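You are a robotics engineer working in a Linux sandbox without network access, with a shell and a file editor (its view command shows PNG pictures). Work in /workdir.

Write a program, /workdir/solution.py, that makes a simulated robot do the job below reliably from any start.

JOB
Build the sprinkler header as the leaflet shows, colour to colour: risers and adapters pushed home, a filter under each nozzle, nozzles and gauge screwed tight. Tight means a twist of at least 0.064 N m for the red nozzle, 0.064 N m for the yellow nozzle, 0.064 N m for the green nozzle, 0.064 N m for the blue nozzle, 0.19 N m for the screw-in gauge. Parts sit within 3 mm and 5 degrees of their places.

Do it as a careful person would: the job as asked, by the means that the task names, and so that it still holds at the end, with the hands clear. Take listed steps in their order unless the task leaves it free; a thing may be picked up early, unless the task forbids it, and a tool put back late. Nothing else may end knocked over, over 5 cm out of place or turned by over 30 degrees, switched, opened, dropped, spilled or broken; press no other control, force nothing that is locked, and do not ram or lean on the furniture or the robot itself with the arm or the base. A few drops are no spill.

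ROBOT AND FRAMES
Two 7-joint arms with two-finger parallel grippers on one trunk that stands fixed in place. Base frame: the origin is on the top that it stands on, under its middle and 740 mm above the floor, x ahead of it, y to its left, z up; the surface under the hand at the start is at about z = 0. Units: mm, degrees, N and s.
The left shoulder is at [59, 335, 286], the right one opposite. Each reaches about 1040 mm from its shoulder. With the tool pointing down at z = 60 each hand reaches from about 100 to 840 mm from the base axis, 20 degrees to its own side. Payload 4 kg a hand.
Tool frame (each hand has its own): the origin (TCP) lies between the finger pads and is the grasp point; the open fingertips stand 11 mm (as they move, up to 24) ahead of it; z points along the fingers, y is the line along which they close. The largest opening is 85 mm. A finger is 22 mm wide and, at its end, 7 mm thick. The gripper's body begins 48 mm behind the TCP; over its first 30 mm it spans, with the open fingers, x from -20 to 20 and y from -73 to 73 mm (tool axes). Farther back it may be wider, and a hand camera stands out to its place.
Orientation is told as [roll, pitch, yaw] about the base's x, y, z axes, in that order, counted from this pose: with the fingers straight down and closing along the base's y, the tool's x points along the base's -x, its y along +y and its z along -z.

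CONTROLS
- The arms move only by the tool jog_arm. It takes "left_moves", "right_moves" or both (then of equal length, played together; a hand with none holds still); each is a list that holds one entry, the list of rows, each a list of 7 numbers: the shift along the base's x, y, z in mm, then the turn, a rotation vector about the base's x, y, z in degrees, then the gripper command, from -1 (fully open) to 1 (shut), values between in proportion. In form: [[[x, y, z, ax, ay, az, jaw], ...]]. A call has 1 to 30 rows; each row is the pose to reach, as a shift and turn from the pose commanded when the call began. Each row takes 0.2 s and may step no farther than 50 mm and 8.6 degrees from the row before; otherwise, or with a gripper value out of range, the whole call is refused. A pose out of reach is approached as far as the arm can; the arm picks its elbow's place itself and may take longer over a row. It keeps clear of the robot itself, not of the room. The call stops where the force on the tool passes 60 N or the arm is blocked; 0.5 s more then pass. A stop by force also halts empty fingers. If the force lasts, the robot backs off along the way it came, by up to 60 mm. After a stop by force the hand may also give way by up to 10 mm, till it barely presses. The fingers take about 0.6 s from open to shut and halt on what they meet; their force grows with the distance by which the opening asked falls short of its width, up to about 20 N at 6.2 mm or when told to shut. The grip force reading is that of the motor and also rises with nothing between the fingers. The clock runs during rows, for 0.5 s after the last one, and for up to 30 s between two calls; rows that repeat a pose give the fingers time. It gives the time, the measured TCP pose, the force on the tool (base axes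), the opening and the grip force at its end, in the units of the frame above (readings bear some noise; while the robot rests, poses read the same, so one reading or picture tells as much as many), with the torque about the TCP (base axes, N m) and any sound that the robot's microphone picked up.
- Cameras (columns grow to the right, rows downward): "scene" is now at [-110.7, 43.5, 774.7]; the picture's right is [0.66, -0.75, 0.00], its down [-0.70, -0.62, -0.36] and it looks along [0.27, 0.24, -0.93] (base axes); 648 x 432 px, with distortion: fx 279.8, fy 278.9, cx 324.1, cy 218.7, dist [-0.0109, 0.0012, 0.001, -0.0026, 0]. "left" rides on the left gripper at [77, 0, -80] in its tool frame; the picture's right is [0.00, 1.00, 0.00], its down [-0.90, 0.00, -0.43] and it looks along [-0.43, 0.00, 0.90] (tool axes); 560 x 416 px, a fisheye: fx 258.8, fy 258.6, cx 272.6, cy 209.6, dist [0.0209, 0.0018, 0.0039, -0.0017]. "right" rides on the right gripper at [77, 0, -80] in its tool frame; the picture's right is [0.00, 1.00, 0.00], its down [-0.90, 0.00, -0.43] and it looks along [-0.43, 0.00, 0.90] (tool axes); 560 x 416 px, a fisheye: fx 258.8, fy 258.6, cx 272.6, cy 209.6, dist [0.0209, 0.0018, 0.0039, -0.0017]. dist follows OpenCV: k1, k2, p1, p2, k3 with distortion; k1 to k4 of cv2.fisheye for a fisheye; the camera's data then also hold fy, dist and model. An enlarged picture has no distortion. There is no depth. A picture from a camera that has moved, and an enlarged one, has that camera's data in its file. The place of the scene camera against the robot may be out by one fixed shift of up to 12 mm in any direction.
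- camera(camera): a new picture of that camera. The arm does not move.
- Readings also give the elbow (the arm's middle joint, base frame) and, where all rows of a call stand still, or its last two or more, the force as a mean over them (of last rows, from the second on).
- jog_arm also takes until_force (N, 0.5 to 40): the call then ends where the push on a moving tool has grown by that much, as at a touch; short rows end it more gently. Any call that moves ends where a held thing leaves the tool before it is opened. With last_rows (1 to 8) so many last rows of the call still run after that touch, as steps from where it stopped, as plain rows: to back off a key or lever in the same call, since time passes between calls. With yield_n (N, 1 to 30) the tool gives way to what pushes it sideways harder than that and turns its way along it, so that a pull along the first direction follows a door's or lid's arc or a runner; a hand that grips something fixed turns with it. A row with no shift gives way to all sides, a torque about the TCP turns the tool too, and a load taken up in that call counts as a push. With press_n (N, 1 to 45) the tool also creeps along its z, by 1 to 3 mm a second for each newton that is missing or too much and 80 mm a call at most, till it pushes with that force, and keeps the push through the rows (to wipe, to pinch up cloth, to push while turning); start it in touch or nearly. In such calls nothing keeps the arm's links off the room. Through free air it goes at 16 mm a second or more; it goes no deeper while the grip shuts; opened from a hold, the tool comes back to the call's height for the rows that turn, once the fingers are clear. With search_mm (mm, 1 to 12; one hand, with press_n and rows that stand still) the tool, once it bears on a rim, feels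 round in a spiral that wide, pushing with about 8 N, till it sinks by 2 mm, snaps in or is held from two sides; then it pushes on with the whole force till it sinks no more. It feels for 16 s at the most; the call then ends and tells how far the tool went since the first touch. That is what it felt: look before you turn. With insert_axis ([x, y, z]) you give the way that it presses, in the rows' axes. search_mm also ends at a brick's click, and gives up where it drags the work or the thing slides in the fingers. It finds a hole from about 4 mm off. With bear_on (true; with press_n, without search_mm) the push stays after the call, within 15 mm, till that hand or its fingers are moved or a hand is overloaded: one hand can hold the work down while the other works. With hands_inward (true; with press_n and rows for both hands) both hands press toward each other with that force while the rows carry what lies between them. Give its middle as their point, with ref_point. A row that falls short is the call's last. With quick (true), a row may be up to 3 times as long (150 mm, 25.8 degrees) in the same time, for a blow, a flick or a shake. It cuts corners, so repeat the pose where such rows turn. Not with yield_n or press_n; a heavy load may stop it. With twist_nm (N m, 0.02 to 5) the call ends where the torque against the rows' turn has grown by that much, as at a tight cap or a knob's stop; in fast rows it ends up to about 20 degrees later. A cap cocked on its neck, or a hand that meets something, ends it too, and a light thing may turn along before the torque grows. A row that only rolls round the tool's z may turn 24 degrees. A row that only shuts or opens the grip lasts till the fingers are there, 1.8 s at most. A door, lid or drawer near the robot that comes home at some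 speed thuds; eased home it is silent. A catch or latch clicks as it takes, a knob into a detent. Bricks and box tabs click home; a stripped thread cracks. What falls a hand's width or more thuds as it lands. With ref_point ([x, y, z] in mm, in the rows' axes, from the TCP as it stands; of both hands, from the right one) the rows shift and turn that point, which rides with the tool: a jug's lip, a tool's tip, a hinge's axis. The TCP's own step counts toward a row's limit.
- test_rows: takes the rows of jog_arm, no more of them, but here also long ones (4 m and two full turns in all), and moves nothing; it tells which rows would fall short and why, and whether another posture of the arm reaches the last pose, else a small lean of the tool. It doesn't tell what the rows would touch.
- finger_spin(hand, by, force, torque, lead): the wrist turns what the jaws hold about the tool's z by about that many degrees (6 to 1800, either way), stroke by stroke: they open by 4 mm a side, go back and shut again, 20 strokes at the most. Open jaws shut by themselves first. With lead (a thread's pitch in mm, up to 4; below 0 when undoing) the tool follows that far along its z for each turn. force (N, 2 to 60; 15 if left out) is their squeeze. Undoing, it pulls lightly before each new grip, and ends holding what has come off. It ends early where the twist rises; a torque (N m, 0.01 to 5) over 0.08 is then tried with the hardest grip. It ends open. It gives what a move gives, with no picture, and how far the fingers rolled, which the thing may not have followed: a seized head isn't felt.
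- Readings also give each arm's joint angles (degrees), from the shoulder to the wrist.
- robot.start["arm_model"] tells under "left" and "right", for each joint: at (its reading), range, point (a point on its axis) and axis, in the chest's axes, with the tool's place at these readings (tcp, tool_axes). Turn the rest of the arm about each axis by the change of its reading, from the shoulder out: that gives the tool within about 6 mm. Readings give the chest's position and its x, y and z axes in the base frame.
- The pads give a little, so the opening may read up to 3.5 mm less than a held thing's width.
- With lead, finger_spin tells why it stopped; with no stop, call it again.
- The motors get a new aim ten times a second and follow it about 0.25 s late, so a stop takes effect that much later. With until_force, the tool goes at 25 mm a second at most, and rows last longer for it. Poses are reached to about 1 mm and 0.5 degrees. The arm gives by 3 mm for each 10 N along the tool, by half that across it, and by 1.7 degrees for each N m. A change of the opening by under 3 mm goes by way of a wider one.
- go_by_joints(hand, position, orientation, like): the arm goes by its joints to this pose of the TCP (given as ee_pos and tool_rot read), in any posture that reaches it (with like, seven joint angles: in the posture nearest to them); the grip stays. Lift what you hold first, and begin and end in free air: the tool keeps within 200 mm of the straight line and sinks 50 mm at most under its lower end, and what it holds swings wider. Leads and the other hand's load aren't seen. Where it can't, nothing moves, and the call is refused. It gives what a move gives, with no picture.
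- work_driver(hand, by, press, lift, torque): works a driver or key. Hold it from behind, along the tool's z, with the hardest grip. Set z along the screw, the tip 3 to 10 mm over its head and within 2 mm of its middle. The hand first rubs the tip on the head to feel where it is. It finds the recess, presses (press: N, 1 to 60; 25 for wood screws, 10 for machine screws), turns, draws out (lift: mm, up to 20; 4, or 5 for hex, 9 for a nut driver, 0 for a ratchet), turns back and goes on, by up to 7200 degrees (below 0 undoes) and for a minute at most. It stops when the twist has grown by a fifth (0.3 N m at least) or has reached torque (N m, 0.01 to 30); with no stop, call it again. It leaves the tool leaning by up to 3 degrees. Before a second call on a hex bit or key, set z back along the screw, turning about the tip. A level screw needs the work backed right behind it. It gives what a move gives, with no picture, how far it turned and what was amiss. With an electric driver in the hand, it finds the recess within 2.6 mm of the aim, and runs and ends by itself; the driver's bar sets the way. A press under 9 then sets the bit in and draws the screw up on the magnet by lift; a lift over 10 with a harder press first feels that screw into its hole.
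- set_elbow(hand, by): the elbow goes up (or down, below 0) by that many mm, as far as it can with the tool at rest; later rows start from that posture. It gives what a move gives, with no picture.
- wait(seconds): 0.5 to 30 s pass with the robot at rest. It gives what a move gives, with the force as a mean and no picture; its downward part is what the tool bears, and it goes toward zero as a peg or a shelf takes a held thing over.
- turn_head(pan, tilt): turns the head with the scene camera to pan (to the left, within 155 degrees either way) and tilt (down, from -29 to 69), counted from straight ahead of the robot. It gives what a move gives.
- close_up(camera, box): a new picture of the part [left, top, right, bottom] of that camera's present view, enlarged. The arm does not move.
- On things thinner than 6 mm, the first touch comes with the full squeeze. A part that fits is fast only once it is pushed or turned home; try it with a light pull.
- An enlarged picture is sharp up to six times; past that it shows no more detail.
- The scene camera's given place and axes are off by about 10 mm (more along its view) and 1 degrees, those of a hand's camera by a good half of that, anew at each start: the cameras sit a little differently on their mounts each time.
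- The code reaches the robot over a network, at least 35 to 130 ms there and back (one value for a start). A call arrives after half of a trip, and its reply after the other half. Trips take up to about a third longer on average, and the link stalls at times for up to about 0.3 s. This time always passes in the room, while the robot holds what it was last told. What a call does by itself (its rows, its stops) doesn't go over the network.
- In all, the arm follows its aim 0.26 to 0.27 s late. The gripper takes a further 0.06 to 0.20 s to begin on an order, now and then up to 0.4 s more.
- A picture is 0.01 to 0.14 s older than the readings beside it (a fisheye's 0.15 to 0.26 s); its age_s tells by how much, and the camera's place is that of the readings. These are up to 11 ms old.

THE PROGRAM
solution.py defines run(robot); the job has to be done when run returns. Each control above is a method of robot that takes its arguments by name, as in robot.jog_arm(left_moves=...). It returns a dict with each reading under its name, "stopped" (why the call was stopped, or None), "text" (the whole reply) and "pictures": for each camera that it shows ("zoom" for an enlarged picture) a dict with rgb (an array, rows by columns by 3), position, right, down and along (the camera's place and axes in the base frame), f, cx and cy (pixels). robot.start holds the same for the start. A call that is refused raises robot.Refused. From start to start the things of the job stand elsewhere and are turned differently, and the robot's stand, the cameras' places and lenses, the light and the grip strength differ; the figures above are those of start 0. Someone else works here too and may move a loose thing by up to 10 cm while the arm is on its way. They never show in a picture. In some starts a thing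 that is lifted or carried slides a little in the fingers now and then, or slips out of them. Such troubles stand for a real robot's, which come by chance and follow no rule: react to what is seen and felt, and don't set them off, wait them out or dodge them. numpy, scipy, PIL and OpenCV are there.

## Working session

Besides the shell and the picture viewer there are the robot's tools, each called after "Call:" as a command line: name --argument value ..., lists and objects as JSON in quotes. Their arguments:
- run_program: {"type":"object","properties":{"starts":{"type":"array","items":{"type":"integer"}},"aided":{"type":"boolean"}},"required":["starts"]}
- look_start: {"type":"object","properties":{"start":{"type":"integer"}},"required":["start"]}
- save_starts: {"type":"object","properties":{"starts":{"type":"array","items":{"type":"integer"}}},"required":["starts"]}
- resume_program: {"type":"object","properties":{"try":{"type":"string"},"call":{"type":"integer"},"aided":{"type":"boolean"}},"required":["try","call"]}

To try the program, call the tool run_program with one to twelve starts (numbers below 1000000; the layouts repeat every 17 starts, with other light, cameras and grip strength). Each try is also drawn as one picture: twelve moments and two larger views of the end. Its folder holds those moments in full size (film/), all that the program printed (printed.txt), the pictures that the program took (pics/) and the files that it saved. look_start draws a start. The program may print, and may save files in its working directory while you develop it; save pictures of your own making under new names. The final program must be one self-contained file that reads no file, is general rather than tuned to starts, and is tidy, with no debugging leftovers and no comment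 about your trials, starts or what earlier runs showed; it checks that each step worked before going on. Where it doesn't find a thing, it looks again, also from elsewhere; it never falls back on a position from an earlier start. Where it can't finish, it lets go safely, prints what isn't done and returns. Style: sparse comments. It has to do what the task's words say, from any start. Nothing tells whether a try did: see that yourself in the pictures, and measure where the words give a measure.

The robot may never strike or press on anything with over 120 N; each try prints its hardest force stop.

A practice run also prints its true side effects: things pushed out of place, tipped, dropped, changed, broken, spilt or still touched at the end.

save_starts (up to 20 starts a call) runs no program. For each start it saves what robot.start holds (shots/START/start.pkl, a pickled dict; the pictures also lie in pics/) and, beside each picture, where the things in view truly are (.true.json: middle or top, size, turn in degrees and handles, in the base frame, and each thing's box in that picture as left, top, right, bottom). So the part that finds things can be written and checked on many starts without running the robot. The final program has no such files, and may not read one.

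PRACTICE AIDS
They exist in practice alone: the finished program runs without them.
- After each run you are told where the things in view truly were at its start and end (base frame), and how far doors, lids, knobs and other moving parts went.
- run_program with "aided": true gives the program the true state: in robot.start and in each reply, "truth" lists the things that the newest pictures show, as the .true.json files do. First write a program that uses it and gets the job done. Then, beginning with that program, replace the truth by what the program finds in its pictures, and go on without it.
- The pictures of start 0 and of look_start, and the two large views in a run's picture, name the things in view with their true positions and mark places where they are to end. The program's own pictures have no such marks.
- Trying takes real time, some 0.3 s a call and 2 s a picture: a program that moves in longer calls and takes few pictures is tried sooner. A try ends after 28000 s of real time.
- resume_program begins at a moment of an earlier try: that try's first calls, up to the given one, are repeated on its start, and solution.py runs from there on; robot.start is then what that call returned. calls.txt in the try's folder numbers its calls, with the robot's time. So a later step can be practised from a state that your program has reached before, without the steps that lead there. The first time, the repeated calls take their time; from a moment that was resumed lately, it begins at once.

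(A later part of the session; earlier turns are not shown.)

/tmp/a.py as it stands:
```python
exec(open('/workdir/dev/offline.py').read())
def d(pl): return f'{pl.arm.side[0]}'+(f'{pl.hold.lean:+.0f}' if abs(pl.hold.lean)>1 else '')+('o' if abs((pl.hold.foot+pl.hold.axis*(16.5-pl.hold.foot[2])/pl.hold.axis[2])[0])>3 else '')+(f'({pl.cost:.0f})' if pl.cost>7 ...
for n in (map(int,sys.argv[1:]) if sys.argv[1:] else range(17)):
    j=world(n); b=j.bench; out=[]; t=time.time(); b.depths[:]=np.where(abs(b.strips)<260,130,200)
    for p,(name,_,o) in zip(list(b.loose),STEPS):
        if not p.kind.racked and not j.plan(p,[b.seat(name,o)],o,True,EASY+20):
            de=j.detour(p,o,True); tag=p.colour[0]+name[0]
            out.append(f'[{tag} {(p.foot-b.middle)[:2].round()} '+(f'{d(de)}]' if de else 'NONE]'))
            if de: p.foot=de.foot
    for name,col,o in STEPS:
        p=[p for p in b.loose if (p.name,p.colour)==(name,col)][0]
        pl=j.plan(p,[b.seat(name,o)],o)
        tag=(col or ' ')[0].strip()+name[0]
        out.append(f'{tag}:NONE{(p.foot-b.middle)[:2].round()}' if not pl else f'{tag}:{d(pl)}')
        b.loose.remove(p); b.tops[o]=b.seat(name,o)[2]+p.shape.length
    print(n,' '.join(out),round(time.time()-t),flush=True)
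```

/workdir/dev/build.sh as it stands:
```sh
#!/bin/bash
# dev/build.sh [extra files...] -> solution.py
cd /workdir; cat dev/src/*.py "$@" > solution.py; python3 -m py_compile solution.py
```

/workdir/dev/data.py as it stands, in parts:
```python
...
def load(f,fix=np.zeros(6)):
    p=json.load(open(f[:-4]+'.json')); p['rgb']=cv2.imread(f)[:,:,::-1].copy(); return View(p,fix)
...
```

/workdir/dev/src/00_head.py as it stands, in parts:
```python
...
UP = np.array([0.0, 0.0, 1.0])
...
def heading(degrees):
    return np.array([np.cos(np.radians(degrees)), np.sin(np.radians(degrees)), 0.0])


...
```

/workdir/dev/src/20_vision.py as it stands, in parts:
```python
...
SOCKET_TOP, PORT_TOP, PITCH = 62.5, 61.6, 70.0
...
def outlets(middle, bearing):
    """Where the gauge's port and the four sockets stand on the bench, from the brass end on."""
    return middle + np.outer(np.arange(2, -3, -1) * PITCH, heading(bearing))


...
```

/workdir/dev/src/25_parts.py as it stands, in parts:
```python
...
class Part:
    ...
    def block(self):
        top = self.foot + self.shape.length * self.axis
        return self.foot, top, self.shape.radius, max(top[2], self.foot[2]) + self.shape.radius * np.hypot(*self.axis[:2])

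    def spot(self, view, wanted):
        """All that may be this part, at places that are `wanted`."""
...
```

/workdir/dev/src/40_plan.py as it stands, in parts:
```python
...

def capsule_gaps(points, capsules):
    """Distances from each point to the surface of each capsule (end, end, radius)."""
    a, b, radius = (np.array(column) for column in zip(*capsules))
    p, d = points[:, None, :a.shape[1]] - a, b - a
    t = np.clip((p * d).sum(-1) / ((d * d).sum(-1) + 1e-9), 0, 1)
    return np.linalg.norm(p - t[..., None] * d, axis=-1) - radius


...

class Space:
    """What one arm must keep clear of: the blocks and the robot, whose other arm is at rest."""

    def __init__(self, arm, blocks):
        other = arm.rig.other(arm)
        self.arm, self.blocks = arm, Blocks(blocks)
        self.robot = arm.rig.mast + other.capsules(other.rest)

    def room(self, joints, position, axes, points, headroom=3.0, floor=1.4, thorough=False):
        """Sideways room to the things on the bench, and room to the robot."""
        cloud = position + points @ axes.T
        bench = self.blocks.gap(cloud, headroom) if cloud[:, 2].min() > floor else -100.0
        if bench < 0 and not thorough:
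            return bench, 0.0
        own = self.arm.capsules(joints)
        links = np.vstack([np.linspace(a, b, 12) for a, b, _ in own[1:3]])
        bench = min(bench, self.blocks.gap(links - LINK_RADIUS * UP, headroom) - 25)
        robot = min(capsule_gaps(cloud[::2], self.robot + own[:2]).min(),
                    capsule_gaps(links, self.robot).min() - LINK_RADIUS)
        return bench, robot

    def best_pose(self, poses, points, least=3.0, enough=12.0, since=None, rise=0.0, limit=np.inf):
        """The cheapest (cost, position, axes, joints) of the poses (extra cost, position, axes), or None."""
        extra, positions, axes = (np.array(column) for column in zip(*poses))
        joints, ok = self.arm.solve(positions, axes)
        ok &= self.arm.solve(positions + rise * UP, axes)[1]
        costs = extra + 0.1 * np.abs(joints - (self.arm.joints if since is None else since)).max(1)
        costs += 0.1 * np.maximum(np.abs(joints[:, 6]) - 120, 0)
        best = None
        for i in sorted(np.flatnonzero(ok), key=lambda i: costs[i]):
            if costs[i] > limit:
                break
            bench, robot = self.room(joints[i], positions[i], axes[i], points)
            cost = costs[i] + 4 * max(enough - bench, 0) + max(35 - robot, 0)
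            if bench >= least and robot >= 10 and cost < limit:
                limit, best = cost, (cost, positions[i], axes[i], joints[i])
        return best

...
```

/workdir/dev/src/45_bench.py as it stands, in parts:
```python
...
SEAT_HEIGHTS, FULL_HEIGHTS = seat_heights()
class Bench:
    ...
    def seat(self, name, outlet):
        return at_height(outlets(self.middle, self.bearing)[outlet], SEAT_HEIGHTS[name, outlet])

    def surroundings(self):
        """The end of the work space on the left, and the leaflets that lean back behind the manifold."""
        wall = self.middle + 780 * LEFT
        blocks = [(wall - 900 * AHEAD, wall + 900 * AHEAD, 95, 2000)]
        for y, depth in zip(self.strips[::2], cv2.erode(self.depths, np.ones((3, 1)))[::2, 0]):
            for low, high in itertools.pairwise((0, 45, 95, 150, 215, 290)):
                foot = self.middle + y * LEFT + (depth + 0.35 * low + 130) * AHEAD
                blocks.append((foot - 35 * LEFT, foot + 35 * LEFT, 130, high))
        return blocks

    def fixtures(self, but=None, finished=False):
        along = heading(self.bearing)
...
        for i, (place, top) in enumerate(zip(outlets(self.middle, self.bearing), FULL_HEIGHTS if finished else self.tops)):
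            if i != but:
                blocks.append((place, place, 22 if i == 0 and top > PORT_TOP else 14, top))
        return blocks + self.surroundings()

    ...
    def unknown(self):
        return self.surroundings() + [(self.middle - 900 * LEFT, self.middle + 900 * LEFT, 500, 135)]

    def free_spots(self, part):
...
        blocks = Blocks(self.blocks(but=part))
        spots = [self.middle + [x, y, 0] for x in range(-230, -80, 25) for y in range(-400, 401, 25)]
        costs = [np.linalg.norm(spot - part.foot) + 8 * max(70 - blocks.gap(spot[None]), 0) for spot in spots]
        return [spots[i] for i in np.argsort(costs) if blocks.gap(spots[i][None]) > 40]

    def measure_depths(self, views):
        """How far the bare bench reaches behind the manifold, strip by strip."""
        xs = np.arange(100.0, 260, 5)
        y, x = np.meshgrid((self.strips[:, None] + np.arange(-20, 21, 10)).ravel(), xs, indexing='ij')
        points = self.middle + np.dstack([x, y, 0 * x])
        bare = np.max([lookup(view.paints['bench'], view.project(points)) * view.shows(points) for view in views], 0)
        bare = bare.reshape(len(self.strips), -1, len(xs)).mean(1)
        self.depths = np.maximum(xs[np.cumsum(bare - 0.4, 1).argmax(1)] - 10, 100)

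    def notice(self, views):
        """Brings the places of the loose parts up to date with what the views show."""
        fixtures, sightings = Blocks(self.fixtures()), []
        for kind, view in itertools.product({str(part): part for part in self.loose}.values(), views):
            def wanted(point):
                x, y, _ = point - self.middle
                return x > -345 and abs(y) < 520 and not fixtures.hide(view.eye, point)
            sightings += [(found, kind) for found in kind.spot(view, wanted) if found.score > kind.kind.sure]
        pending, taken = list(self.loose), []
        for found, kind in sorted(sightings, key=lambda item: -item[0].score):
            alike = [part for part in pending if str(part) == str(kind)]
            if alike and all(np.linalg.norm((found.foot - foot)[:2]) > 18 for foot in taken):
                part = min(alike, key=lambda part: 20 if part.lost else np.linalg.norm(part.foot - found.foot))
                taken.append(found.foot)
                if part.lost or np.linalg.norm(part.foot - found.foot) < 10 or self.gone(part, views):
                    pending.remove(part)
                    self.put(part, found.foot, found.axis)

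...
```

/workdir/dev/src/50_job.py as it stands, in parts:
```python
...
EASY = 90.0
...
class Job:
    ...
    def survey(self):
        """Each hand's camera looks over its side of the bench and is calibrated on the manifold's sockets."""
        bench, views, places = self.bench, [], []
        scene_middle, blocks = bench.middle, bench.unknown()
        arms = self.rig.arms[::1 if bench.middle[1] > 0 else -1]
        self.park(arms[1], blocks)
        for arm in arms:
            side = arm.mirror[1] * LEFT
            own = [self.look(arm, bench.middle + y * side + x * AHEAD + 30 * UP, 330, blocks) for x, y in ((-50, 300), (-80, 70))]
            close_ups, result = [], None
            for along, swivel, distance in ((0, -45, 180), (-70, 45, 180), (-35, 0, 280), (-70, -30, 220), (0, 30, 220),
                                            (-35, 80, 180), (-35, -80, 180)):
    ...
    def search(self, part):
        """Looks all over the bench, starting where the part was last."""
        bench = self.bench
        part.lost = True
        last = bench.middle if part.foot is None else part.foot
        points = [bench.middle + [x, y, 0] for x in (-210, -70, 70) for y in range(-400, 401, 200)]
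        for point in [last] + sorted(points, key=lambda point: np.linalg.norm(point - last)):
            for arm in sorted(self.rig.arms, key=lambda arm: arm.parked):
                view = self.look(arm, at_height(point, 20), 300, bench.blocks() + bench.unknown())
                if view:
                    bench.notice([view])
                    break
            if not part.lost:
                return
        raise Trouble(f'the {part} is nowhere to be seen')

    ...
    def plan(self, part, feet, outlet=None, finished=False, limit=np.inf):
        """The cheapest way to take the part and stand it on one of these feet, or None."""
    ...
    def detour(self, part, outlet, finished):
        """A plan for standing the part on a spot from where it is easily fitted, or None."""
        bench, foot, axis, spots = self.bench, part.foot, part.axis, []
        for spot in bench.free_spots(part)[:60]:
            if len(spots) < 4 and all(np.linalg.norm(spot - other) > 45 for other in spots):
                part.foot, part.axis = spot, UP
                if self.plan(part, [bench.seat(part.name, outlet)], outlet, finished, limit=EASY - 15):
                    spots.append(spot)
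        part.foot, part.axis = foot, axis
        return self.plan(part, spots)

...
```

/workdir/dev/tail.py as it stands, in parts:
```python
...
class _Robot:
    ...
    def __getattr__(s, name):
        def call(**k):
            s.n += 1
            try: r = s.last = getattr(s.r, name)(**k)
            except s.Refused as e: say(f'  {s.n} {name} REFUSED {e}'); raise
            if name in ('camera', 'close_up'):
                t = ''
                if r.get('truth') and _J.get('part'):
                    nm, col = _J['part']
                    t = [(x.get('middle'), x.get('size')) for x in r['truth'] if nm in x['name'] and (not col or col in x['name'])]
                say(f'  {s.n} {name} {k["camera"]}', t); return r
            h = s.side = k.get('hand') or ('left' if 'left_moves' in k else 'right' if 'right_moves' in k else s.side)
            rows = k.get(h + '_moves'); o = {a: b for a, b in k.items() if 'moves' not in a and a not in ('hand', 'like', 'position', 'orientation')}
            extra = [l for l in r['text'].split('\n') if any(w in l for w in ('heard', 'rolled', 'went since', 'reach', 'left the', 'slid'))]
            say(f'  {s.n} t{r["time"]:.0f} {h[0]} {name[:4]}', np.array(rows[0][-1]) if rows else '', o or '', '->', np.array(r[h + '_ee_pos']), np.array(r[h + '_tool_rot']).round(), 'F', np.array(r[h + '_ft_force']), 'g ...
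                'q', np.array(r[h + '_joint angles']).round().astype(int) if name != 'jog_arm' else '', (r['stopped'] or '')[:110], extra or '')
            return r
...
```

```bash
cd /workdir; python3 - <<'E'
p='/workdir/dev/src/40_plan.py'; s=open(p).read()
i=s.index("def capsule_gaps"); j=s.index("class Space")
s=s[:i]+'''def capsule_gaps(points, a, b, radius):
    """Distances from each point to the surface of each capsule."""
    d = b - a
    along, length = points @ d.T - (a * d).sum(1), (d * d).sum(1) + 1e-9
    t = np.clip(along / length, 0, 1)
    squares = (points * points).sum(1)[:, None] - 2 * points @ a.T + (a * a).sum(1) - t * (2 * along - t * length)
    return np.sqrt(np.maximum(squares, 0)) - radius


def columns(rows):
    return [np.array(column) for column in zip(*rows)]


class Blocks:
    """Things on the bench, each as (end, end, radius, top), within bounds that tell the room left at points."""

    def __init__(self, blocks, bounds):
        a, b, radius, self.tops = columns(blocks)
        self.outlines, self.bounds = (a[:, :2], b[:, :2], radius), bounds

    def gap(self, points, headroom=0.0):
        """The least sideways room of the points."""
        low = points[points[:, 2] < self.tops.max() + headroom]
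        gaps = capsule_gaps(low[:, :2], *self.outlines)[low[:, 2:] < self.tops + headroom]
        return min(gaps.min(initial=100.0), self.bounds(points))

    def hide(self, eye, point):
        return self.gap(np.linspace(point, eye, 70)) < 0


'''+s[j:]
s=s.replace("self.arm, self.blocks = arm, Blocks(blocks)","self.arm, self.blocks = arm, blocks")
s=s.replace("capsule_gaps(cloud[::2], self.robot + own[:2])","capsule_gaps(cloud[::2], *columns(self.robot + own[:2]))").replace("capsule_gaps(links, self.robot)","capsule_gaps(links, *columns(self.robot))")
s=s.replace("extra, positions, axes = (np.array(column) for column in zip(*poses))","extra, positions, axes = columns(poses)")
open(p,'w').write(s)

p='/workdir/dev/src/45_bench.py'; s=open(p).read()
i=s.index("    def surroundings("); j=s.index("    def measure_depths")
s=s[:i]+'''    def bounds(self, points):
        """The room left to the leaflets, which lean back, and to the walls."""
        x, y, z = (points - self.middle).T
        depth = np.where(z < 310, np.interp(y, self.strips, self.depths) + 0.35 * z, 440)
        return min((depth - x).min(), 685 - y.max())

    def blocks(self, but=None, finished=False, loose=True, blind=False):
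        """All in the way but for one part or outlet; `blind` allows for tall parts anywhere."""
        along = heading(self.bearing)
        blocks = [(self.middle - 182 * along, self.middle + 214 * along, 17, 48)]
        for i, (place, top) in enumerate(zip(outlets(self.middle, self.bearing), FULL_HEIGHTS if finished else self.tops)):
            if i != but:
                blocks.append((place, place, 22 if i == 0 and top > PORT_TOP else 14, top))
        if loose:
            blocks += self.racks + [part.block() for part in self.loose if part is not but and not part.lost]
        if blind:
            blocks.append((self.middle, self.middle, 2000, 135))
        return Blocks(blocks, self.bounds)

    def free_spots(self, part):
        """Places in front of the manifold to stand the part on, the best first."""
        blocks, chosen = self.blocks(but=part), []
        spots = [self.middle + [x, y, 0] for x in range(-230, -60, 20) for y in range(-460, 461, 20)]
        rooms = [blocks.gap(spot[None]) for spot in spots]
        costs = [np.linalg.norm(spot - part.foot) + 8 * max(70 - room, 0) for spot, room in zip(spots, rooms)]
        for i in np.argsort(costs):
            if rooms[i] > 40 and all(np.linalg.norm(spots[i] - other) > 50 for other in chosen):
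                chosen.append(spots[i])
        return chosen

'''+s[j:]
s=s.replace("        self.depths = np.maximum(xs[np.cumsum(bare - 0.4, 1).argmax(1)] - 10, 100)","        self.depths = cv2.erode(np.maximum(xs[np.cumsum(bare - 0.4, 1).argmax(1)] - 5, 100), np.ones((3, 1))).ravel()")
s=s.replace("Blocks(self.fixtures()), []","self.blocks(loose=False), []").replace("Blocks(self.blocks(but=part))","self.blocks(but=part)")
open(p,'w').write(s)

p='/workdir/dev/src/50_job.py'; s=open(p).read()
s=s.replace("bench.blocks() + bench.unknown()","bench.blocks(blind=True)").replace("bench.unknown()","bench.blocks(blind=True)")
s=s.replace("""        for spot in bench.free_spots(part)[:60]:
            if len(spots) < 4 and all(np.linalg.norm(spot - other) > 45 for other in spots):
                part.foot, part.axis = spot, UP
                if self.plan(part, [bench.seat(part.name, outlet)], outlet, finished, limit=EASY - 15):
                    spots.append(spot)
""","""        for spot in bench.free_spots(part):
            part.foot, part.axis = spot, UP
            if len(spots) < 4 and self.plan(part, [bench.seat(part.name, outlet)], outlet, finished, limit=EASY - 15):
                spots.append(spot)
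""")
open(p,'w').write(s)
E
export OMP_NUM_THREADS=1 OPENBLAS_NUM_THREADS=1; (timeout 250 python3 /tmp/a.py 14 > /tmp/o1 2>&1 & timeout 250 python3 /tmp/a.py 16 >/tmp/o2 2>&1; wait); cat /tmp/o1 /tmp/o2; dev/build.sh dev/tail.py; python3 -c "
import json;d=json.load(open('shots/0/pics/000_scene.true.json'));print(type(d),list(d)[:3]);print(str(d)[:500])"
```

```text
14 [ra [-31.  45.] lo] [ya [ 28. -34.] l-4o(97)] [rn [-180.  -31.] l-20(98)] [gn [ 43. -98.] r-10(77)] g:r rr:l yr:r gr:r br:r ra:l ya:l-10 ga:lo(72) ba:r-4 f:r f:r f:r f:r rn:l yn:l gn:r-4 bn:l+10(78) 21
16 [ya [-68.  25.] r+10(71)] [rn [ 42. -80.] r-4] [yn [-45. -30.] r-4(90)] [bn [-42. -89.] r] g:l rr:l yr:lo gr:l br:l ra:l-10 ya:r+10 ga:l-10 ba:l-20(72) f:l f:l f:l f:l rn:l yn:l gn:r-4(72) bn:r 20
<class 'dict'> ['time_s', 'things']
{'time_s': 0.0, 'things': [{'name': 'filter screen', 'centre': [118.0, -56.0, 27.0], 'size': [14.0, 14.0, 30.0], 'yaw': -98.0, 'tilt': 0, 'foot_top_z': [12.0, 42.0], 'box': [406, 279, 412, 284]}, {'name': 'filter screen', 'centre': [112.0, -101.0, 27.0], 'size': [14.0, 14.0, 30.0], 'yaw': -98.0, 'tilt': 0, 'foot_top_z': [12.0, 42.0], 'box': [418, 292, 425, 298]}, {'name': 'filter screen', 'centre': [163.0, -62.0, 27.0], 'size': [14.0, 14.0, 30.0], 'yaw': -98.0, 'tilt': 0, 'foot_top_z': [12.0, 42
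```

```bash
cd /workdir; python3 - <<'E'
p='dev/tail.py'; s=open(p).read()
s=s.replace("""t = [(x.get('middle'), x.get('size')) for x in r['truth'] if nm in x['name'] and (not col or col in x['name'])]""","""T = r['truth']; T = T['things'] if isinstance(T, dict) else T
                    t = [(x.get('centre'), x.get('tilt')) for x in T if nm in x['name'] and (not col or col in x['name'])]""")
open(p,'w').write(s)
E
dev/build.sh dev/tail.py
```

```text
(no output)
```

Call:
run_program --starts '[6,2]' --aided true

```text
start 6: the program ran to its end; ended at 121 s after 58 calls; force stops 0; side effects: none; picture: runs/018_start6/film.png
truly, at the start (base frame, mm): filter screen middle [184.0, -205.0, 27.0], turned -94.0 degrees; filter screen middle [180.0, -251.0, 27.0], turned -94.0 degrees; filter screen middle [230.0, -209.0, 27.0], turned -94.0 degrees; filter screen middle [226.0, -254.0, 27.0], turned -94.0 degrees; red-collared riser middle [274.0, 397.0, 43.0], turned -95.0 degrees; red spray adapter middle [110.0, 239.0, 24.0], turned -99.0 degrees; red nozzle middle [219.0, -92.0, 13.0], turned -126.0 degrees; yellow-collared riser middle [339.0, 451.0, 52.0], turned -95.0 degrees; yellow spray adapter middle [124.0, 98.0, 24.0], turned -92.0 degrees; yellow nozzle middle [214.0, 71.0, 13.0], turned -55.0 degrees; green-collared riser middle [279.0, 457.0, 61.0], turned -95.0 degrees; green spray adapter middle [80.0, 159.0, 24.0], turned -118.0 degrees; green nozzle middle [125.0, -148.0, 13.0], turned -101.0 degrees; blue-collared riser middle [334.0, 392.0, 70.0], turned -95.0 degrees; blue spray adapter middle [186.0, 174.0, 24.0], turned -70.0 degrees; blue nozzle middle [154.0, 45.0, 13.0], turned -60.0 degrees
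truly, at the end (base frame, mm): filter screen middle [184.0, -205.0, 27.0], turned -94.0 degrees; filter screen middle [180.0, -251.0, 27.0], turned -94.0 degrees; filter screen middle [230.0, -209.0, 27.0], turned -94.0 degrees; filter screen middle [226.0, -254.0, 27.0], turned -94.0 degrees; red-collared riser middle [274.0, 397.0, 43.0], turned -95.0 degrees; red spray adapter middle [110.0, 239.0, 24.0], turned -99.0 degrees; red nozzle middle [180.0, -121.0, 13.0], turned -136.0 degrees; yellow-collared riser middle [339.0, 451.0, 52.0], turned -95.0 degrees; yellow spray adapter middle [124.0, 98.0, 24.0], turned -92.0 degrees; yellow nozzle middle [214.0, 71.0, 13.0], turned -55.0 degrees; green-collared riser middle [279.0, 457.0, 61.0], turned -95.0 degrees; green spray adapter middle [80.0, 159.0, 24.0], turned -118.0 degrees; green nozzle middle [125.0, -148.0, 13.0], turned -101.0 degrees; blue-collared riser middle [334.0, 392.0, 70.0], turned -95.0 degrees; blue spray adapter middle [186.0, 174.0, 24.0], turned -70.0 degrees; blue nozzle middle [154.0, 45.0, 13.0], turned -60.0 degrees
Not done: the yellow nozzle is not where it was

start 2: the program ran to its end; ended at 1092 s after 399 calls; force stops 0; side effects: none; picture: runs/018_start2/film.png
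truly, at the start (base frame, mm): filter screen middle [189.0, -240.0, 27.0], turned -57.0 degrees; filter screen middle [214.0, -278.0, 27.0], turned -57.0 degrees; filter screen middle [227.0, -215.0, 27.0], turned -57.0 degrees; filter screen middle [252.0, -253.0, 27.0], turned -57.0 degrees; red-collared riser middle [211.0, 356.0, 43.0], turned -66.0 degrees; red spray adapter middle [93.0, 205.0, 24.0], turned -94.0 degrees; red nozzle middle [189.0, -60.0, 13.0], turned -90.0 degrees; yellow-collared riser middle [241.0, 435.0, 52.0], turned -66.0 degrees; yellow spray adapter middle [147.0, 116.0, 24.0], turned -120.0 degrees; yellow nozzle middle [291.0, 137.0, 13.0], turned -114.0 degrees; green-collared riser middle [186.0, 411.0, 61.0], turned -66.0 degrees; green spray adapter middle [294.0, 235.0, 24.0], turned -93.0 degrees; green nozzle middle [93.0, -72.0, 13.0], turned -65.0 degrees; blue-collared riser middle [266.0, 380.0, 70.0], turned -66.0 degrees; blue spray adapter middle [205.0, 102.0, 24.0], turned -81.0 degrees; blue nozzle middle [134.0, 41.0, 13.0], turned -104.0 degrees
truly, at the end (base frame, mm): filter screen middle [285.0, -76.0, 6.0], turned -103.0 degrees; filter screen middle [306.0, 125.0, 6.0], turned -51.0 degrees; filter screen middle [298.0, 145.0, 6.0], turned 86.0 degrees; filter screen middle [324.0, 57.0, 6.0], turned 146.0 degrees; red-collared riser middle [180.0, 306.0, 13.0], turned -92.0 degrees; red spray adapter middle [312.0, 172.0, 14.0], turned -8.0 degrees; red nozzle middle [174.0, 130.0, 14.0], turned 70.0 degrees; yellow-collared riser middle [250.0, 81.0, 89.0], turned -96.0 degrees; yellow spray adapter middle [250.0, 81.0, 140.0], turned -135.0 degrees; yellow nozzle middle [250.0, 82.0, 168.0],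 turned 12.0 degrees; green-collared riser middle [250.0, 11.0, 99.0], turned -55.0 degrees; green spray adapter middle [250.0, 11.0, 159.0], turned -93.0 degrees; green nozzle middle [250.0, 11.0, 187.0], turned -52.0 degrees; blue-collared riser middle [249.0, -59.0, 108.0], turned -85.0 degrees; blue spray adapter middle [251.0, -67.0, 185.0], turned -117.0 degrees; blue nozzle middle [195.0, -16.0, 13.0], turned -63.0 degrees
the green adapter is not where it was; trying again
the yellow nozzle is not where it was; trying again
```

```bash
cd /workdir; cut -c1-230 runs/018_start6/log.txt | tail -n 62
```

```text
  17 camera left 
  18 close_up left 
> park left <<run_path>.Blocks object at 0x7f27f08a6120> cpu4
  19 t29 l go_b   -> [320.  610.5 400.3] [  0.   0. 180.] F [ 0.3 -0.8  0.6] gap 85.6 q [-46   9   2  79   0  92  48]  
  20 t33 r go_b   -> [ 230.3 -249.5  261.4] [ -0.  -0. 120.] F [-0.1  0.2 -0.6] gap 84.9 q [ 27 -14   2 127   0  67 -85]  
  21 camera right 
  22 t36 r go_b   -> [213.   -6.1 260.6] [  0.   0. 150.] F [ 0.  -0.1 -0.3] gap 84.9 q [ 61  10  -4 105   1  66 -95]  
  23 camera right 
  24 t37 r go_b   -> [260.8  81.3 189.6] [  0.   0. 165.] F [-0.3  0.7 -0.1] gap 84.9 q [ 63  27  -1  94   1  59 -80]  
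  25 camera right 
  26 close_up right 
  27 t42 r go_b   -> [262.    6.8 190.2] [   0.    0. -125.] F [-0.5  0.1 -0.5] gap 84.9 q [ 57  19  -2 107   1  54  -5]  
  28 camera right 
  29 close_up right 
  30 t44 r go_b   -> [274.4  58.4 246.2] [   0.   -0. -130.] F [-0.7  0.7 -0.6] gap 84.9 q [ 60  22  -1  91   1  67 -12]  
  31 camera right 
  32 close_up right 
> park right <<run_path>.Blocks object at 0x7f27f08a6120> cpu7
  33 t47 r jog_ [ 0.  0. 40.  0.  0.  0. -1.]  -> [274.2  57.1 287.1] [   0.    0. -130.] F [ 0.   0.6 -0.9] gap 84.9 q   
  34 t52 r go_b   -> [ 320.3 -520.   400.3] [ 0. -0. 40.] F [ 0.8 -0.6 -0.2] gap 84.9 q [ -21    1   16   89    0   91 -103]  
  35 camera scene 
< survey [[[249.3  79.6   0. ] 90.37] [[249.9  79.8   0. ] 90.06]]
> clear_way cpu23
< detour Plan(64 left red nozzle lean0 f[-6.  0. 31.] at[213.1 -93.1  31. ] to[ 179.6 -120.3    0. ])
> pick Plan(64 left red nozzle lean0 f[-6.  0. 31.] at[213.1 -93.1  31. ] to[ 179.6 -120.3    0. ]) cpu27
  36 t74 l jog_ [0.  0.  0.  0.  0.  0.  0.1]  -> [320.2 610.3 400.1] [  0.   0. 180.] F [ 0.1  0.5 -0.2] gap 38.6 q   
  37 t80 l go_b   -> [213.1 -93.6 269.6] [ 0.  0. 10.] F [-0.6  0.9 -0.3] gap 38.6 q [ 70  21   0  87   0  72 100]  
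  38 t83 l jog_ [  -0.     0.5 -180.1   -0.2   -0.     0.1    0.1]  -> [212.4 -92.7  89.6] [-0.  0. 10.] F [-0.5  0.6  0.3] gap 38.6 q   
  39 close_up left [([219.0, -92.0, 13.0], 0)]
   match M([217.8 -91.9   0. ] ax[0.0, 0.0, 1.0] e0.63 p0.97 r0.83 s1.42)
  40 t84 l jog_ [-1.1  0.2  0.   0.   0.   0.   0.1]  -> [212.5 -92.8  89.8] [-0.  0. 10.] F [-0.1 -0.5  0.1] gap 38.6 q   
  41 t88 l jog_ [  0.    0.  -58.5   0.    0.    0.    0.1] {'until_force': 8} -> [211.9 -92.8  31. ] [-0.  0. 10.] F [-0.5  0.6 -0.3] gap 38.6 q   
  42 t89 l jog_ [0. 0. 0. 0. 0. 0. 1.]  -> [212.  -92.8  31.1] [-0.  0. 10.] F [ 0.   1.  -0.6] gap 24.4 q   
> measure_hold left 0.00 cpu28
  43 close_up left [([219.0, -92.0, 13.0], 0)]
   match M([217.9 -91.3   0. ] ax[0.0, 0.0, 1.0] e0.58 p0.97 r0.85 s1.39)
< measure_hold M([217.9 -91.3   0. ] ax[0.0, 0.0, 1.0] e0.58 p0.97 r0.85 s1.39)
  44 t90 l jog_ [ 0.  0. 25.  0.  0.  0.  1.]  -> [212.1 -91.7  56.7] [-0.  0. 10.] F [ 0.2 -1.   0.3] gap 24.4 q   
> set_down left [ 179.6 -120.3    0. ] cpu28
  45 t92 l jog_ [ 0.  0. 60.  0.  0.  0.  1.]  -> [211.8 -92.  116.7] [-0.  0. 10.] F [ 0.4 -0.6 -1. ] gap 24.4 q   
  46 t93 l go_b   -> [ 173.3 -120.4  115.3] [ 0. -0.  0.] F [-0.9 -1.1  0. ] gap 24.4 q [ 73  34  -4  99   3  48 101]  
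  47 t94 l jog_ [  0.2  -0.4 -18.2  -0.2   0.2  -0.    1. ]  -> [ 172.9 -121.1   97.4] [-0.  0.  0.] F [ 0.5  0.2 -0.8] gap 24.4 q   
> measure_hold left cpu28
  48 close_up left [([180.0, -121.0, 79.0], 0)]
   match M([ 178.8 -120.8   66.3] ax[0.0, 0.0, 1.0] e0.52 p0.97 r0.84 s1.33)
< measure_hold M([ 178.8 -120.8   66.3] ax[0.0, 0.0, 1.0] e0.52 p0.97 r0.84 s1.33)
  49 t96 l jog_ [  0.2   0.2 -58.    0.    0.    0.    1. ]  -> [ 174.7 -121.1   39.4] [-0.  0.  0.] F [-0.2  0.2 -0.2] gap 24.4 q   
  50 t98 l jog_ [  0.   0. -11.   0.   0.   0.   1.] {'until_force': 4} -> [ 173.2 -120.6   30.8] [-0.  0.  0.] F [ 0.6  0.5 -0.2] gap 24.4 q  stopped in row 8 (left hand): the force on the tool changed by as much as was asked; th
  51 t99 l jog_ [0.  0.  0.  0.  0.  0.  0.1]  -> [ 173.2 -120.6   30.7] [-0.  0.  0.] F [0.7 0.3 0.5] gap 38.0 q   
  52 t101 l jog_ [ 0.   0.  42.5  0.   0.   0.   0.1]  -> [ 172.2 -120.6   73.7] [-0.  0.  0.] F [-0.5  1.1  0.3] gap 38.0 q   
< detour Plan(43 right yellow nozzle lean0 f[ 6.  0. 31.] at[206.   69.7  31. ] to[179.6  99.7   0. ])
> pick Plan(43 right yellow nozzle lean0 f[ 6.  0. 31.] at[206.   69.7  31. ] to[179.6  99.7   0. ]) cpu33
  53 t106 r jog_ [0.  0.  0.  0.  0.  0.  0.1]  -> [ 320.3 -519.9  400.2] [ 0. -0. 40.] F [ 0.7 -0.3 -0.4] gap 37.8 q   
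> park left <<run_path>.Blocks object at 0x7f27f02e8590> cpu33
  54 t109 l jog_ [  0.    0.  200.    0.    0.    0.    0.1]  -> [ 174.3 -121.3  274.1] [-0.  0.  0.] F [-0.4  0.3 -0.6] gap 38.0 q   
  55 t115 l go_b   -> [320.  609.5 399.9] [  0.   0. 120.] F [-0.1 -0.2  0.3] gap 38.0 q [-46   9   2  79   0  92 108]  
  56 t120 r go_b   -> [206.1  69.8 129.5] [  0.   0. 180.] F [ 0.  -0.7  0.5] gap 37.8 q [ 70  28   0 105   0  46 -70]  
  57 t121 r jog_ [ -0.1  -0.1 -40.    0.2   0.1   0.2   0.1]  -> [205.5  69.5  88.9] [  -0.    0. -180.] F [0.4 0.9 0.2] gap 37.8 q   
  58 close_up right [([214.0, 71.0, 13.0], 0)]
   match M([214.9  71.1   0. ] ax[0.0, 0.0, 1.0] e0.38 p0.49 r0.81 s0.58)
! pick: the yellow nozzle is not where it was
! clear_way: the yellow nozzle is not where it was
```

```bash
cd /workdir; cut -c1-210 runs/018_start2/log.txt | grep -n "" | sed -n 44,150p
```

```text
44:< survey [[[249.8  79.7   0. ] 89.62] [[250.4  80.5   0. ] 89.48]]
45:> clear_way cpu25
46:< detour Plan(38 right yellow nozzle lean0 f[ 0.  0. 31.] at[292.  136.4  31. ] to[180.1 180.1   0. ])
47:> pick Plan(38 right yellow nozzle lean0 f[ 0.  0. 31.] at[292.  136.4  31. ] to[180.1 180.1   0. ]) cpu31
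48:  39 t87 r jog_ [0.  0.  0.  0.  0.  0.  0.1]  -> [ 320.1 -520.   399.6] [ 0.  0. 40.] F [-0.2  0.1  0. ] gap 38.2 q   
49:  40 t92 r go_b   -> [291.9 136.2 189.2] [   0.    0. -180.] F [ 0.  -0.1  0.4] gap 38.2 q [ 63  34   0  81   0  64 -64]  
50:  41 t94 r jog_ [  0.1   0.2 -99.7   0.1   0.2  -0.1   0.1]  -> [294.  137.3  89. ] [   0.   -0. -180.] F [-0.1 -0.1  0. ] gap 38.2 q   
51:  42 close_up right [([291.0, 137.0, 13.0], 0)]
52:   match M([292.3 137.5   0. ] ax[0.0, 0.0, 1.0] e0.63 p0.84 r0.84 s1.24)
53:  43 t95 r jog_ [0.3 1.1 0.  0.  0.  0.  0.1]  -> [293.8 138.5  89.5] [   0.   -0. -180.] F [-0.7 -0.9  0.1] gap 38.2 q   
54:  44 t98 r jog_ [  0.    0.  -58.5   0.    0.    0.    0.1] {'until_force': 8} -> [292.4 137.7  31.1] [   0.   -0. -180.] F [-0.9  0.3  0.4] gap 38.2 q   
55:  45 t100 r jog_ [0. 0. 0. 0. 0. 0. 1.]  -> [292.5 137.7  31.2] [   0.   -0. -180.] F [-0.5 -0.2  0.3] gap 24.3 q   
56:> measure_hold right 0.00 cpu31
57:  46 close_up right [([291.0, 138.0, 13.0], 0)]
58:   match M([292.9 138.7  -0. ] ax[0.0, 0.0, 1.0] e0.59 p0.96 r0.86 s1.40)
59:< measure_hold M([292.9 138.7  -0. ] ax[0.0, 0.0, 1.0] e0.59 p0.96 r0.86 s1.40)
60:  47 t101 r jog_ [ 0.  0. 25.  0.  0.  0.  1.]  -> [291.6 137.5  56.3] [   0.   -0. -180.] F [ 0.1 -0.9 -0.2] gap 24.3 q   
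61:> set_down right [180.1 180.1   0. ] cpu31
62:  48 t102 r jog_ [ 0.  0. 60.  0.  0.  0.  1.]  -> [292.2 137.6 115. ] [   0.   -0. -180.] F [-0.3 -0.4  0. ] gap 24.3 q   
63:  49 t106 r go_b   -> [180.6 179.4 115.5] [   0.    0. -110.] F [0.2 0.4 0.3] gap 24.3 q [75 40 -2 86  2 54 -8]  
64:  50 t107 r jog_ [  0.2  -0.1 -18.3   0.    0.    0.    1. ]  -> [181.3 178.7  98.3] [   0.    0. -110.] F [ 0.4 -0.3 -0.5] gap 24.3 q   
65:> measure_hold right cpu32
66:  51 close_up right [([181.0, 178.0, 80.0], 0)]
67:   match M([180.5 179.6  67.1] ax[0.0, 0.0, 1.0] e0.54 p0.81 r0.88 s1.15)
68:< measure_hold M([180.5 179.6  67.1] ax[0.0, 0.0, 1.0] e0.54 p0.81 r0.88 s1.15)
69:  52 t109 r jog_ [  0.1  -0.1 -58.    0.    0.    0.    1. ]  -> [182.1 178.7  38.4] [   0.    0. -110.] F [ 0.3  0.  -1.2] gap 24.3 q   
70:  53 t111 r jog_ [  0.   0. -11.   0.   0.   0.   1.] {'until_force': 4} -> [181.2 179.8  31.3] [   0.    0. -110.] F [-0.1 -0.7  1.1] gap 24.3 q  stopped in row 7 (right hand): the force on the tool changed by
71:  54 t112 r jog_ [0.  0.  0.  0.  0.  0.  0.1]  -> [181.2 179.8  31.3] [   0.    0. -110.] F [-0.5  0.1  0.9] gap 38.8 q   
72:  55 t114 r jog_ [ 0.   0.  42.5  0.   0.   0.   0.1]  -> [179.9 181.   73.7] [   0.    0. -110.] F [-0.5  0.   1. ] gap 38.8 q   
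73:> step gauge None 0 cpu32
74:> pick Plan(12 right gauge lean0 f[ 0.  0. 47.] at[ 283.8 -204.2   65. ] to[251.2 220.1  52. ]) cpu32
75:  56 t115 r jog_ [ 0.   0.   0.   0.   0.   0.  -0.3]  -> [180.  180.9  73.6] [   0.    0. -110.] F [ 0.   0.5 -0.3] gap 56.9 q   
76:  57 t116 r jog_ [ 0.   0.  40.   0.   0.   0.  -0.3]  -> [180.2 180.2 113.8] [   0.    0. -110.] F [ 0.1 -0.3 -0.1] gap 56.9 q   
77:  58 t120 r go_b   -> [ 283.9 -203.8  114. ] [  0.  -0. 150.] F [ 0.4  0.6 -1. ] gap 56.9 q [ 31  14   3 136  -2  30 -57]  
78:  59 t121 r jog_ [-0.1 -0.4 -8.5 -0.1 -0.2 -0.1 -0.3]  -> [ 284.3 -204.8  105.4] [  0.  -0. 150.] F [-0.2 -0.1 -0.4] gap 56.9 q   
79:  60 close_up right []
80:   match M([ 286.8 -204.3   18. ] ax[0.0, 0.0, 1.0] e0.51 p0.87 r0.44 s0.88)
81:  61 t122 r jog_ [ 2.9 -0.1  0.   0.   0.   0.  -0.3]  -> [ 286.5 -204.2  105.4] [  0.  -0. 150.] F [ 0.1 -0.2 -0.3] gap 56.9 q   
82:  62 t125 r jog_ [  0.    0.  -40.5   0.    0.    0.   -0.3] {'until_force': 8} -> [ 285.8 -205.4   64.2] [  0.  -0. 150.] F [-1.3 -0.8  0.4] gap 56.9 q   
83:  63 t126 r jog_ [0. 0. 0. 0. 0. 0. 1.]  -> [ 286.4 -204.4   64.4] [  0.   0. 150.] F [ 0.7 -0.4  0.3] gap 43.0 q   
84:> measure_hold right 18.00 cpu32
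85:  64 close_up right []
86:   match M([ 287.  -203.7   18. ] ax[-0.0, 0.0, 1.0] e0.46 p0.95 r0.51 s0.91)
87:< measure_hold M([ 287.  -203.7   18. ] ax[-0.0, 0.0, 1.0] e0.46 p0.95 r0.51 s0.91)
88:  65 t128 r jog_ [ 0.  0. 25.  0.  0.  0.  1.]  -> [ 286.2 -205.6   90.1] [  0.   0. 150.] F [-0.4  0.2 -0.7] gap 43.0 q   
89:> fit right 0 cpu33
90:  66 t129 r jog_ [ 0.  0. 20.  0.  0.  0.  1.]  -> [ 286.  -205.4  109.5] [  0.   0. 150.] F [-0.4 -0.3 -0.2] gap 43.0 q   
91:  67 t133 r go_b   -> [252.  219.6 129.7] [   0.   -0. -110.] F [-0.7  0.1 -1.2] gap 43.0 q [70 46 -2 70  2 64 -2]  
92:> measure_hold right cpu33
93:  68 close_up right []
94:   match M([250.9 220.   83.3] ax[0.0, 0.0, 1.0] e0.31 p0.90 r0.55 s0.77)
95:< measure_hold M([250.9 220.   83.3] ax[0.0, 0.0, 1.0] e0.31 p0.90 r0.55 s0.77)
96:  69 t134 r jog_ [  0.3  -0.1 -16.7   0.    0.    0.    1. ]  -> [252.2 219.  113.5] [   0.   -0. -110.] F [-0.7  0.  -0.6] gap 43.0 q   
97:  70 t136 r jog_ [ 0.   0.  -8.6  0.   0.   0.   1. ] {'until_force': 5} -> [252.3 219.3 107. ] [   0.   -0. -110.] F [-0.8 -1.8  3.5] gap 43.0 q   
98:> screw right gauge cpu33
99:  71 t188 r fing  {'by': 720, 'force': 30, 'torque': 0.28, 'lead': 1.5} -> [250.3 220.5 105.2] [ 0.  0. 70.] F [ 0.6  0.4 -0.9] gap 63.7 q [  87   50   32   73  -26   64 -163]  ['fingers rolled: 720.0']
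100:  72 t249 r fing  {'by': 720, 'force': 30, 'torque': 0.28, 'lead': 1.5} -> [250.3 219.7 102.7] [ 1.  0. 70.] F [ 0.6 -0.4  0.7] gap 63.7 q [  85   50   29   74  -26   64 -163]  ['fingers rolled: 720.0']
101:  73 t320 r fing  {'by': 720, 'force': 30, 'torque': 0.28, 'lead': 1.5} -> [250.1 219.7 100.9] [  0.  -1. 130.] F [ 0.1  0.3 -1.1] gap 63.9 q [  79   48   17   74  -15   60 -110] the twist at the wrist rose to 
102:  74 t322 r jog_ [ 0.   0.   0.   0.   0.   0.  -0.3]  -> [250.1 219.7 100.9] [  0.  -1. 130.] F [ 0.2 -0.2  0.1] gap 57.2 q   
103:  75 t324 r jog_ [ 0.   0.  45.5  0.   0.   0.  -0.3]  -> [250.5 218.9 146.3] [  0.  -1. 130.] F [0.  0.3 0. ] gap 57.2 q   
104:  76 close_up right []
105:   match M([251.8 219.3  52. ] ax[0.0, 0.0, 1.0] e0.38 p0.87 r0.47 s0.74)
106:< fit M([251.8 219.3  52. ] ax[0.0, 0.0, 1.0] e0.38 p0.87 r0.47 s0.74)
107:< step M([251.8 219.3  52. ] ax[0.0, 0.0, 1.0] e0.38 p0.87 r0.47 s0.74)
108:> step riser red 1 cpu33
109:> pick Plan(34 right red riser lean0 f[ 6.  0. 61.] at[212.  347.7  71. ] to[250.6 150.1  47.5]) cpu34
110:  77 t325 r jog_ [0. 0. 0. 0. 0. 0. 0.]  -> [250.4 218.8 146. ] [  0.  -1. 130.] F [0.4 0.2 0.1] gap 41.3 q   
111:  78 t331 r go_b   -> [212.2 348.1 138.9] [  -0.    0. -110.] F [ 0.8  0.3 -0.7] gap 41.3 q [77 65 -2 29  2 87 -8]  
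112:  79 t332 r jog_ [ -0.2  -0.4 -20.4  -0.2  -0.2   0.3   0. ]  -> [211.5 347.4 119. ] [   0.   -0. -110.] F [ 0.7  0.3 -1. ] gap 41.3 q   
113:  80 close_up right [([211.0, 356.0, 43.0], 0), ([241.0, 435.0, 52.0], 0), ([186.0, 411.0, 61.0], 0), ([266.0, 380.0, 70.0], 0)]
114:   match M([210.5 357.   10. ] ax[0.0, 0.0, 1.0] e0.46 p0.45 r0.81 s0.57)
115:  81 t334 r jog_ [-3.6  3.7  0.   0.   0.   0.   0. ]  -> [208.7 351.6 118.3] [   0.   -0. -110.] F [ 0.3  0.  -0.4] gap 41.3 q   
116:  82 t337 r jog_ [  0.    0.  -47.5   0.    0.    0.    0. ] {'until_force': 8} -> [207.6 352.2  70.8] [   0.   -0. -110.] F [ 0.9 -0.5 -0.8] gap 41.3 q   
117:  83 t338 r jog_ [0. 0. 0. 0. 0. 0. 1.]  -> [207.7 352.1  70.8] [   0.   -0. -110.] F [0.3 0.  0.5] gap 27.6 q   
118:> measure_hold right 10.00 cpu34
119:  84 close_up right [([210.0, 356.0, 43.0], 2), ([241.0, 435.0, 52.0], 0), ([186.0, 411.0, 61.0], 0), ([266.0, 380.0, 70.0], 0)]
120:   match M([208.3 358.6  10. ] ax[0.0, 0.01, 1.0] e0.28 p0.21 r0.72 s0.21)
121:< measure_hold M([208.3 358.6  10. ] ax[0.0, 0.01, 1.0] e0.28 p0.21 r0.72 s0.21)
122:  85 t340 r jog_ [ 0.  0. 25.  0.  0.  0.  1.]  -> [208.8 350.9  97.1] [   0.   -0. -110.] F [-0.3  1.  -0.9] gap 27.6 q   
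123:> fit right 1 cpu34
124:  86 t341 r jog_ [ 0.  0. 80.  0.  0.  0.  1.]  -> [208.8 350.2 176. ] [   0.   -0. -110.] F [ 0.6  0.1 -0.4] gap 27.6 q   
125:  87 t344 r go_b   -> [254.5 144.7 176.4] [  0.   0. -70.] F [-0.5  0.3  0.8] gap 27.6 q [67 34  0 84  0 61 42]  
126:  88 t346 r jog_ [  0.   -0.2 -31.1  -0.3   0.1  -0.1   1. ]  -> [254.9 146.3 144.5] [ -0.  -0. -70.] F [-1.  -0.4  0.2] gap 27.6 q   
127:> measure_hold right cpu34
128:  89 close_up right [([253.0, 150.0, 116.0], 2), ([241.0, 435.0, 52.0], 0), ([186.0, 411.0, 61.0], 0), ([266.0, 380.0, 70.0], 0)]
129:   match M([250.9 151.6  83.7] ax[0.0, 0.01, 1.0] e0.27 p0.95 r0.72 s0.94)
130:< measure_hold M([250.9 151.6  83.7] ax[0.0, 0.01, 1.0] e0.27 p0.95 r0.72 s0.94)
131:  90 t348 r jog_ [ -0.2   0.  -17.    0.    0.    0.    1. ]  -> [253.8 144.8 128.1] [ -0.  -0. -70.] F [0.1 0.3 0.1] gap 27.6 q   
132:  91 t349 r jog_ [  0.   0. -23.   0.   0.   0.   1.] {'until_force': 5} -> [254.  145.2 125.5] [ -0.  -0. -70.] F [ 0.  -0.6 -0.2] gap 27.6 q  stopped in row 4 (right hand): the force on the tool changed by as
133:  92 t351 r jog_ [  0.4  -0.7 -25.2   0.    0.    0.    1. ] {'until_force': 20} -> [253.7 147.6 124.5] [  0.   0. -70.] F [1.  0.  0.4] gap 27.2 q  stopped in row 9 (right hand): the force on the tool changed 
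134:  93 t352 r jog_ [0. 0. 1. 0. 0. 0. 1.]  -> [253.8 147.6 125.5] [  0.   1. -70.] F [-0.5 -0.1 -0.5] gap 27.2 q   
135:  94 t353 r jog_ [0. 0. 0. 0. 0. 0. 0.]  -> [253.8 147.6 125.5] [  0.   1. -70.] F [ 0.3 -0.8 -0.1] gap 41.3 q   
136:  95 t355 r jog_ [ 0.   0.  52.5  0.   0.   0.   0. ]  -> [252.9 148.1 178.6] [  0.   1. -70.] F [0.5 0.1 0.3] gap 41.3 q   
137:  96 close_up right [([180.0, 306.0, 13.0], 85), ([241.0, 435.0, 52.0], 0), ([186.0, 411.0, 61.0], 0), ([266.0, 380.0, 70.0], 0)]
138:   match M([253.  155.1  47.5] ax[0.0, 0.0, 1.0] e0.02 p0.11 r0.19 s0.02)
139:< fit M([253.  155.1  47.5] ax[0.0, 0.0, 1.0] e0.02 p0.11 r0.19 s0.02)
140:< step M([253.  155.1  47.5] ax[0.0, 0.0, 1.0] e0.02 p0.11 r0.19 s0.02)
141:> step riser yellow 2 cpu35
142:> pick Plan(54 left yellow riser lean-4 f[ 4.4  0.  79.6] at[241.7 434.5  89.7] to[250.1  80.1  47.5]) cpu35
143:  97 t357 l jog_ [0. 0. 0. 0. 0. 0. 0.]  -> [320.5 610.2 399.6] [  0.   0. 160.] F [-0.5 -0.6  0.5] gap 42.4 q   
144:> park right <<run_path>.Blocks object at 0x7f54724e1d90> cpu35
145:  98 t362 r go_b   -> [ 319.6 -519.7  400.1] [ -0.  -0. 100.] F [ 0.5 -0.2  0.3] gap 41.3 q [-27   1   9  89   0  91 -44]  
146:  99 t368 l go_b   -> [241.8 434.8 137.8] [   0.   -4. -110.] F [-0.5 -0.6  1. ] gap 42.4 q [-32   6   2 139  -4  38 -32]  
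147:  100 close_up left [([241.0, 435.0, 52.0], 0)]
148:   match M([241.  435.2  10. ] ax[0.0, 0.0, 1.0] e0.49 p0.64 r0.80 s0.83)
149:  101 t369 l jog_ [-0.4  1.5 -0.6  0.   0.   0.   0. ]  -> [241.5 436.  136.7] [   0.   -4. -110.] F [ 0.3 -0.4  0.4] gap 42.4 q   
150:  102 t372 l jog_ [  0.    0.  -47.5   0.    0.    0.    0. ] {'until_force': 8} -> [241.1 435.8  88.4] [   0.   -4. -110.] F [ 0.  -0.5  0.6] gap 42.4 q   
```

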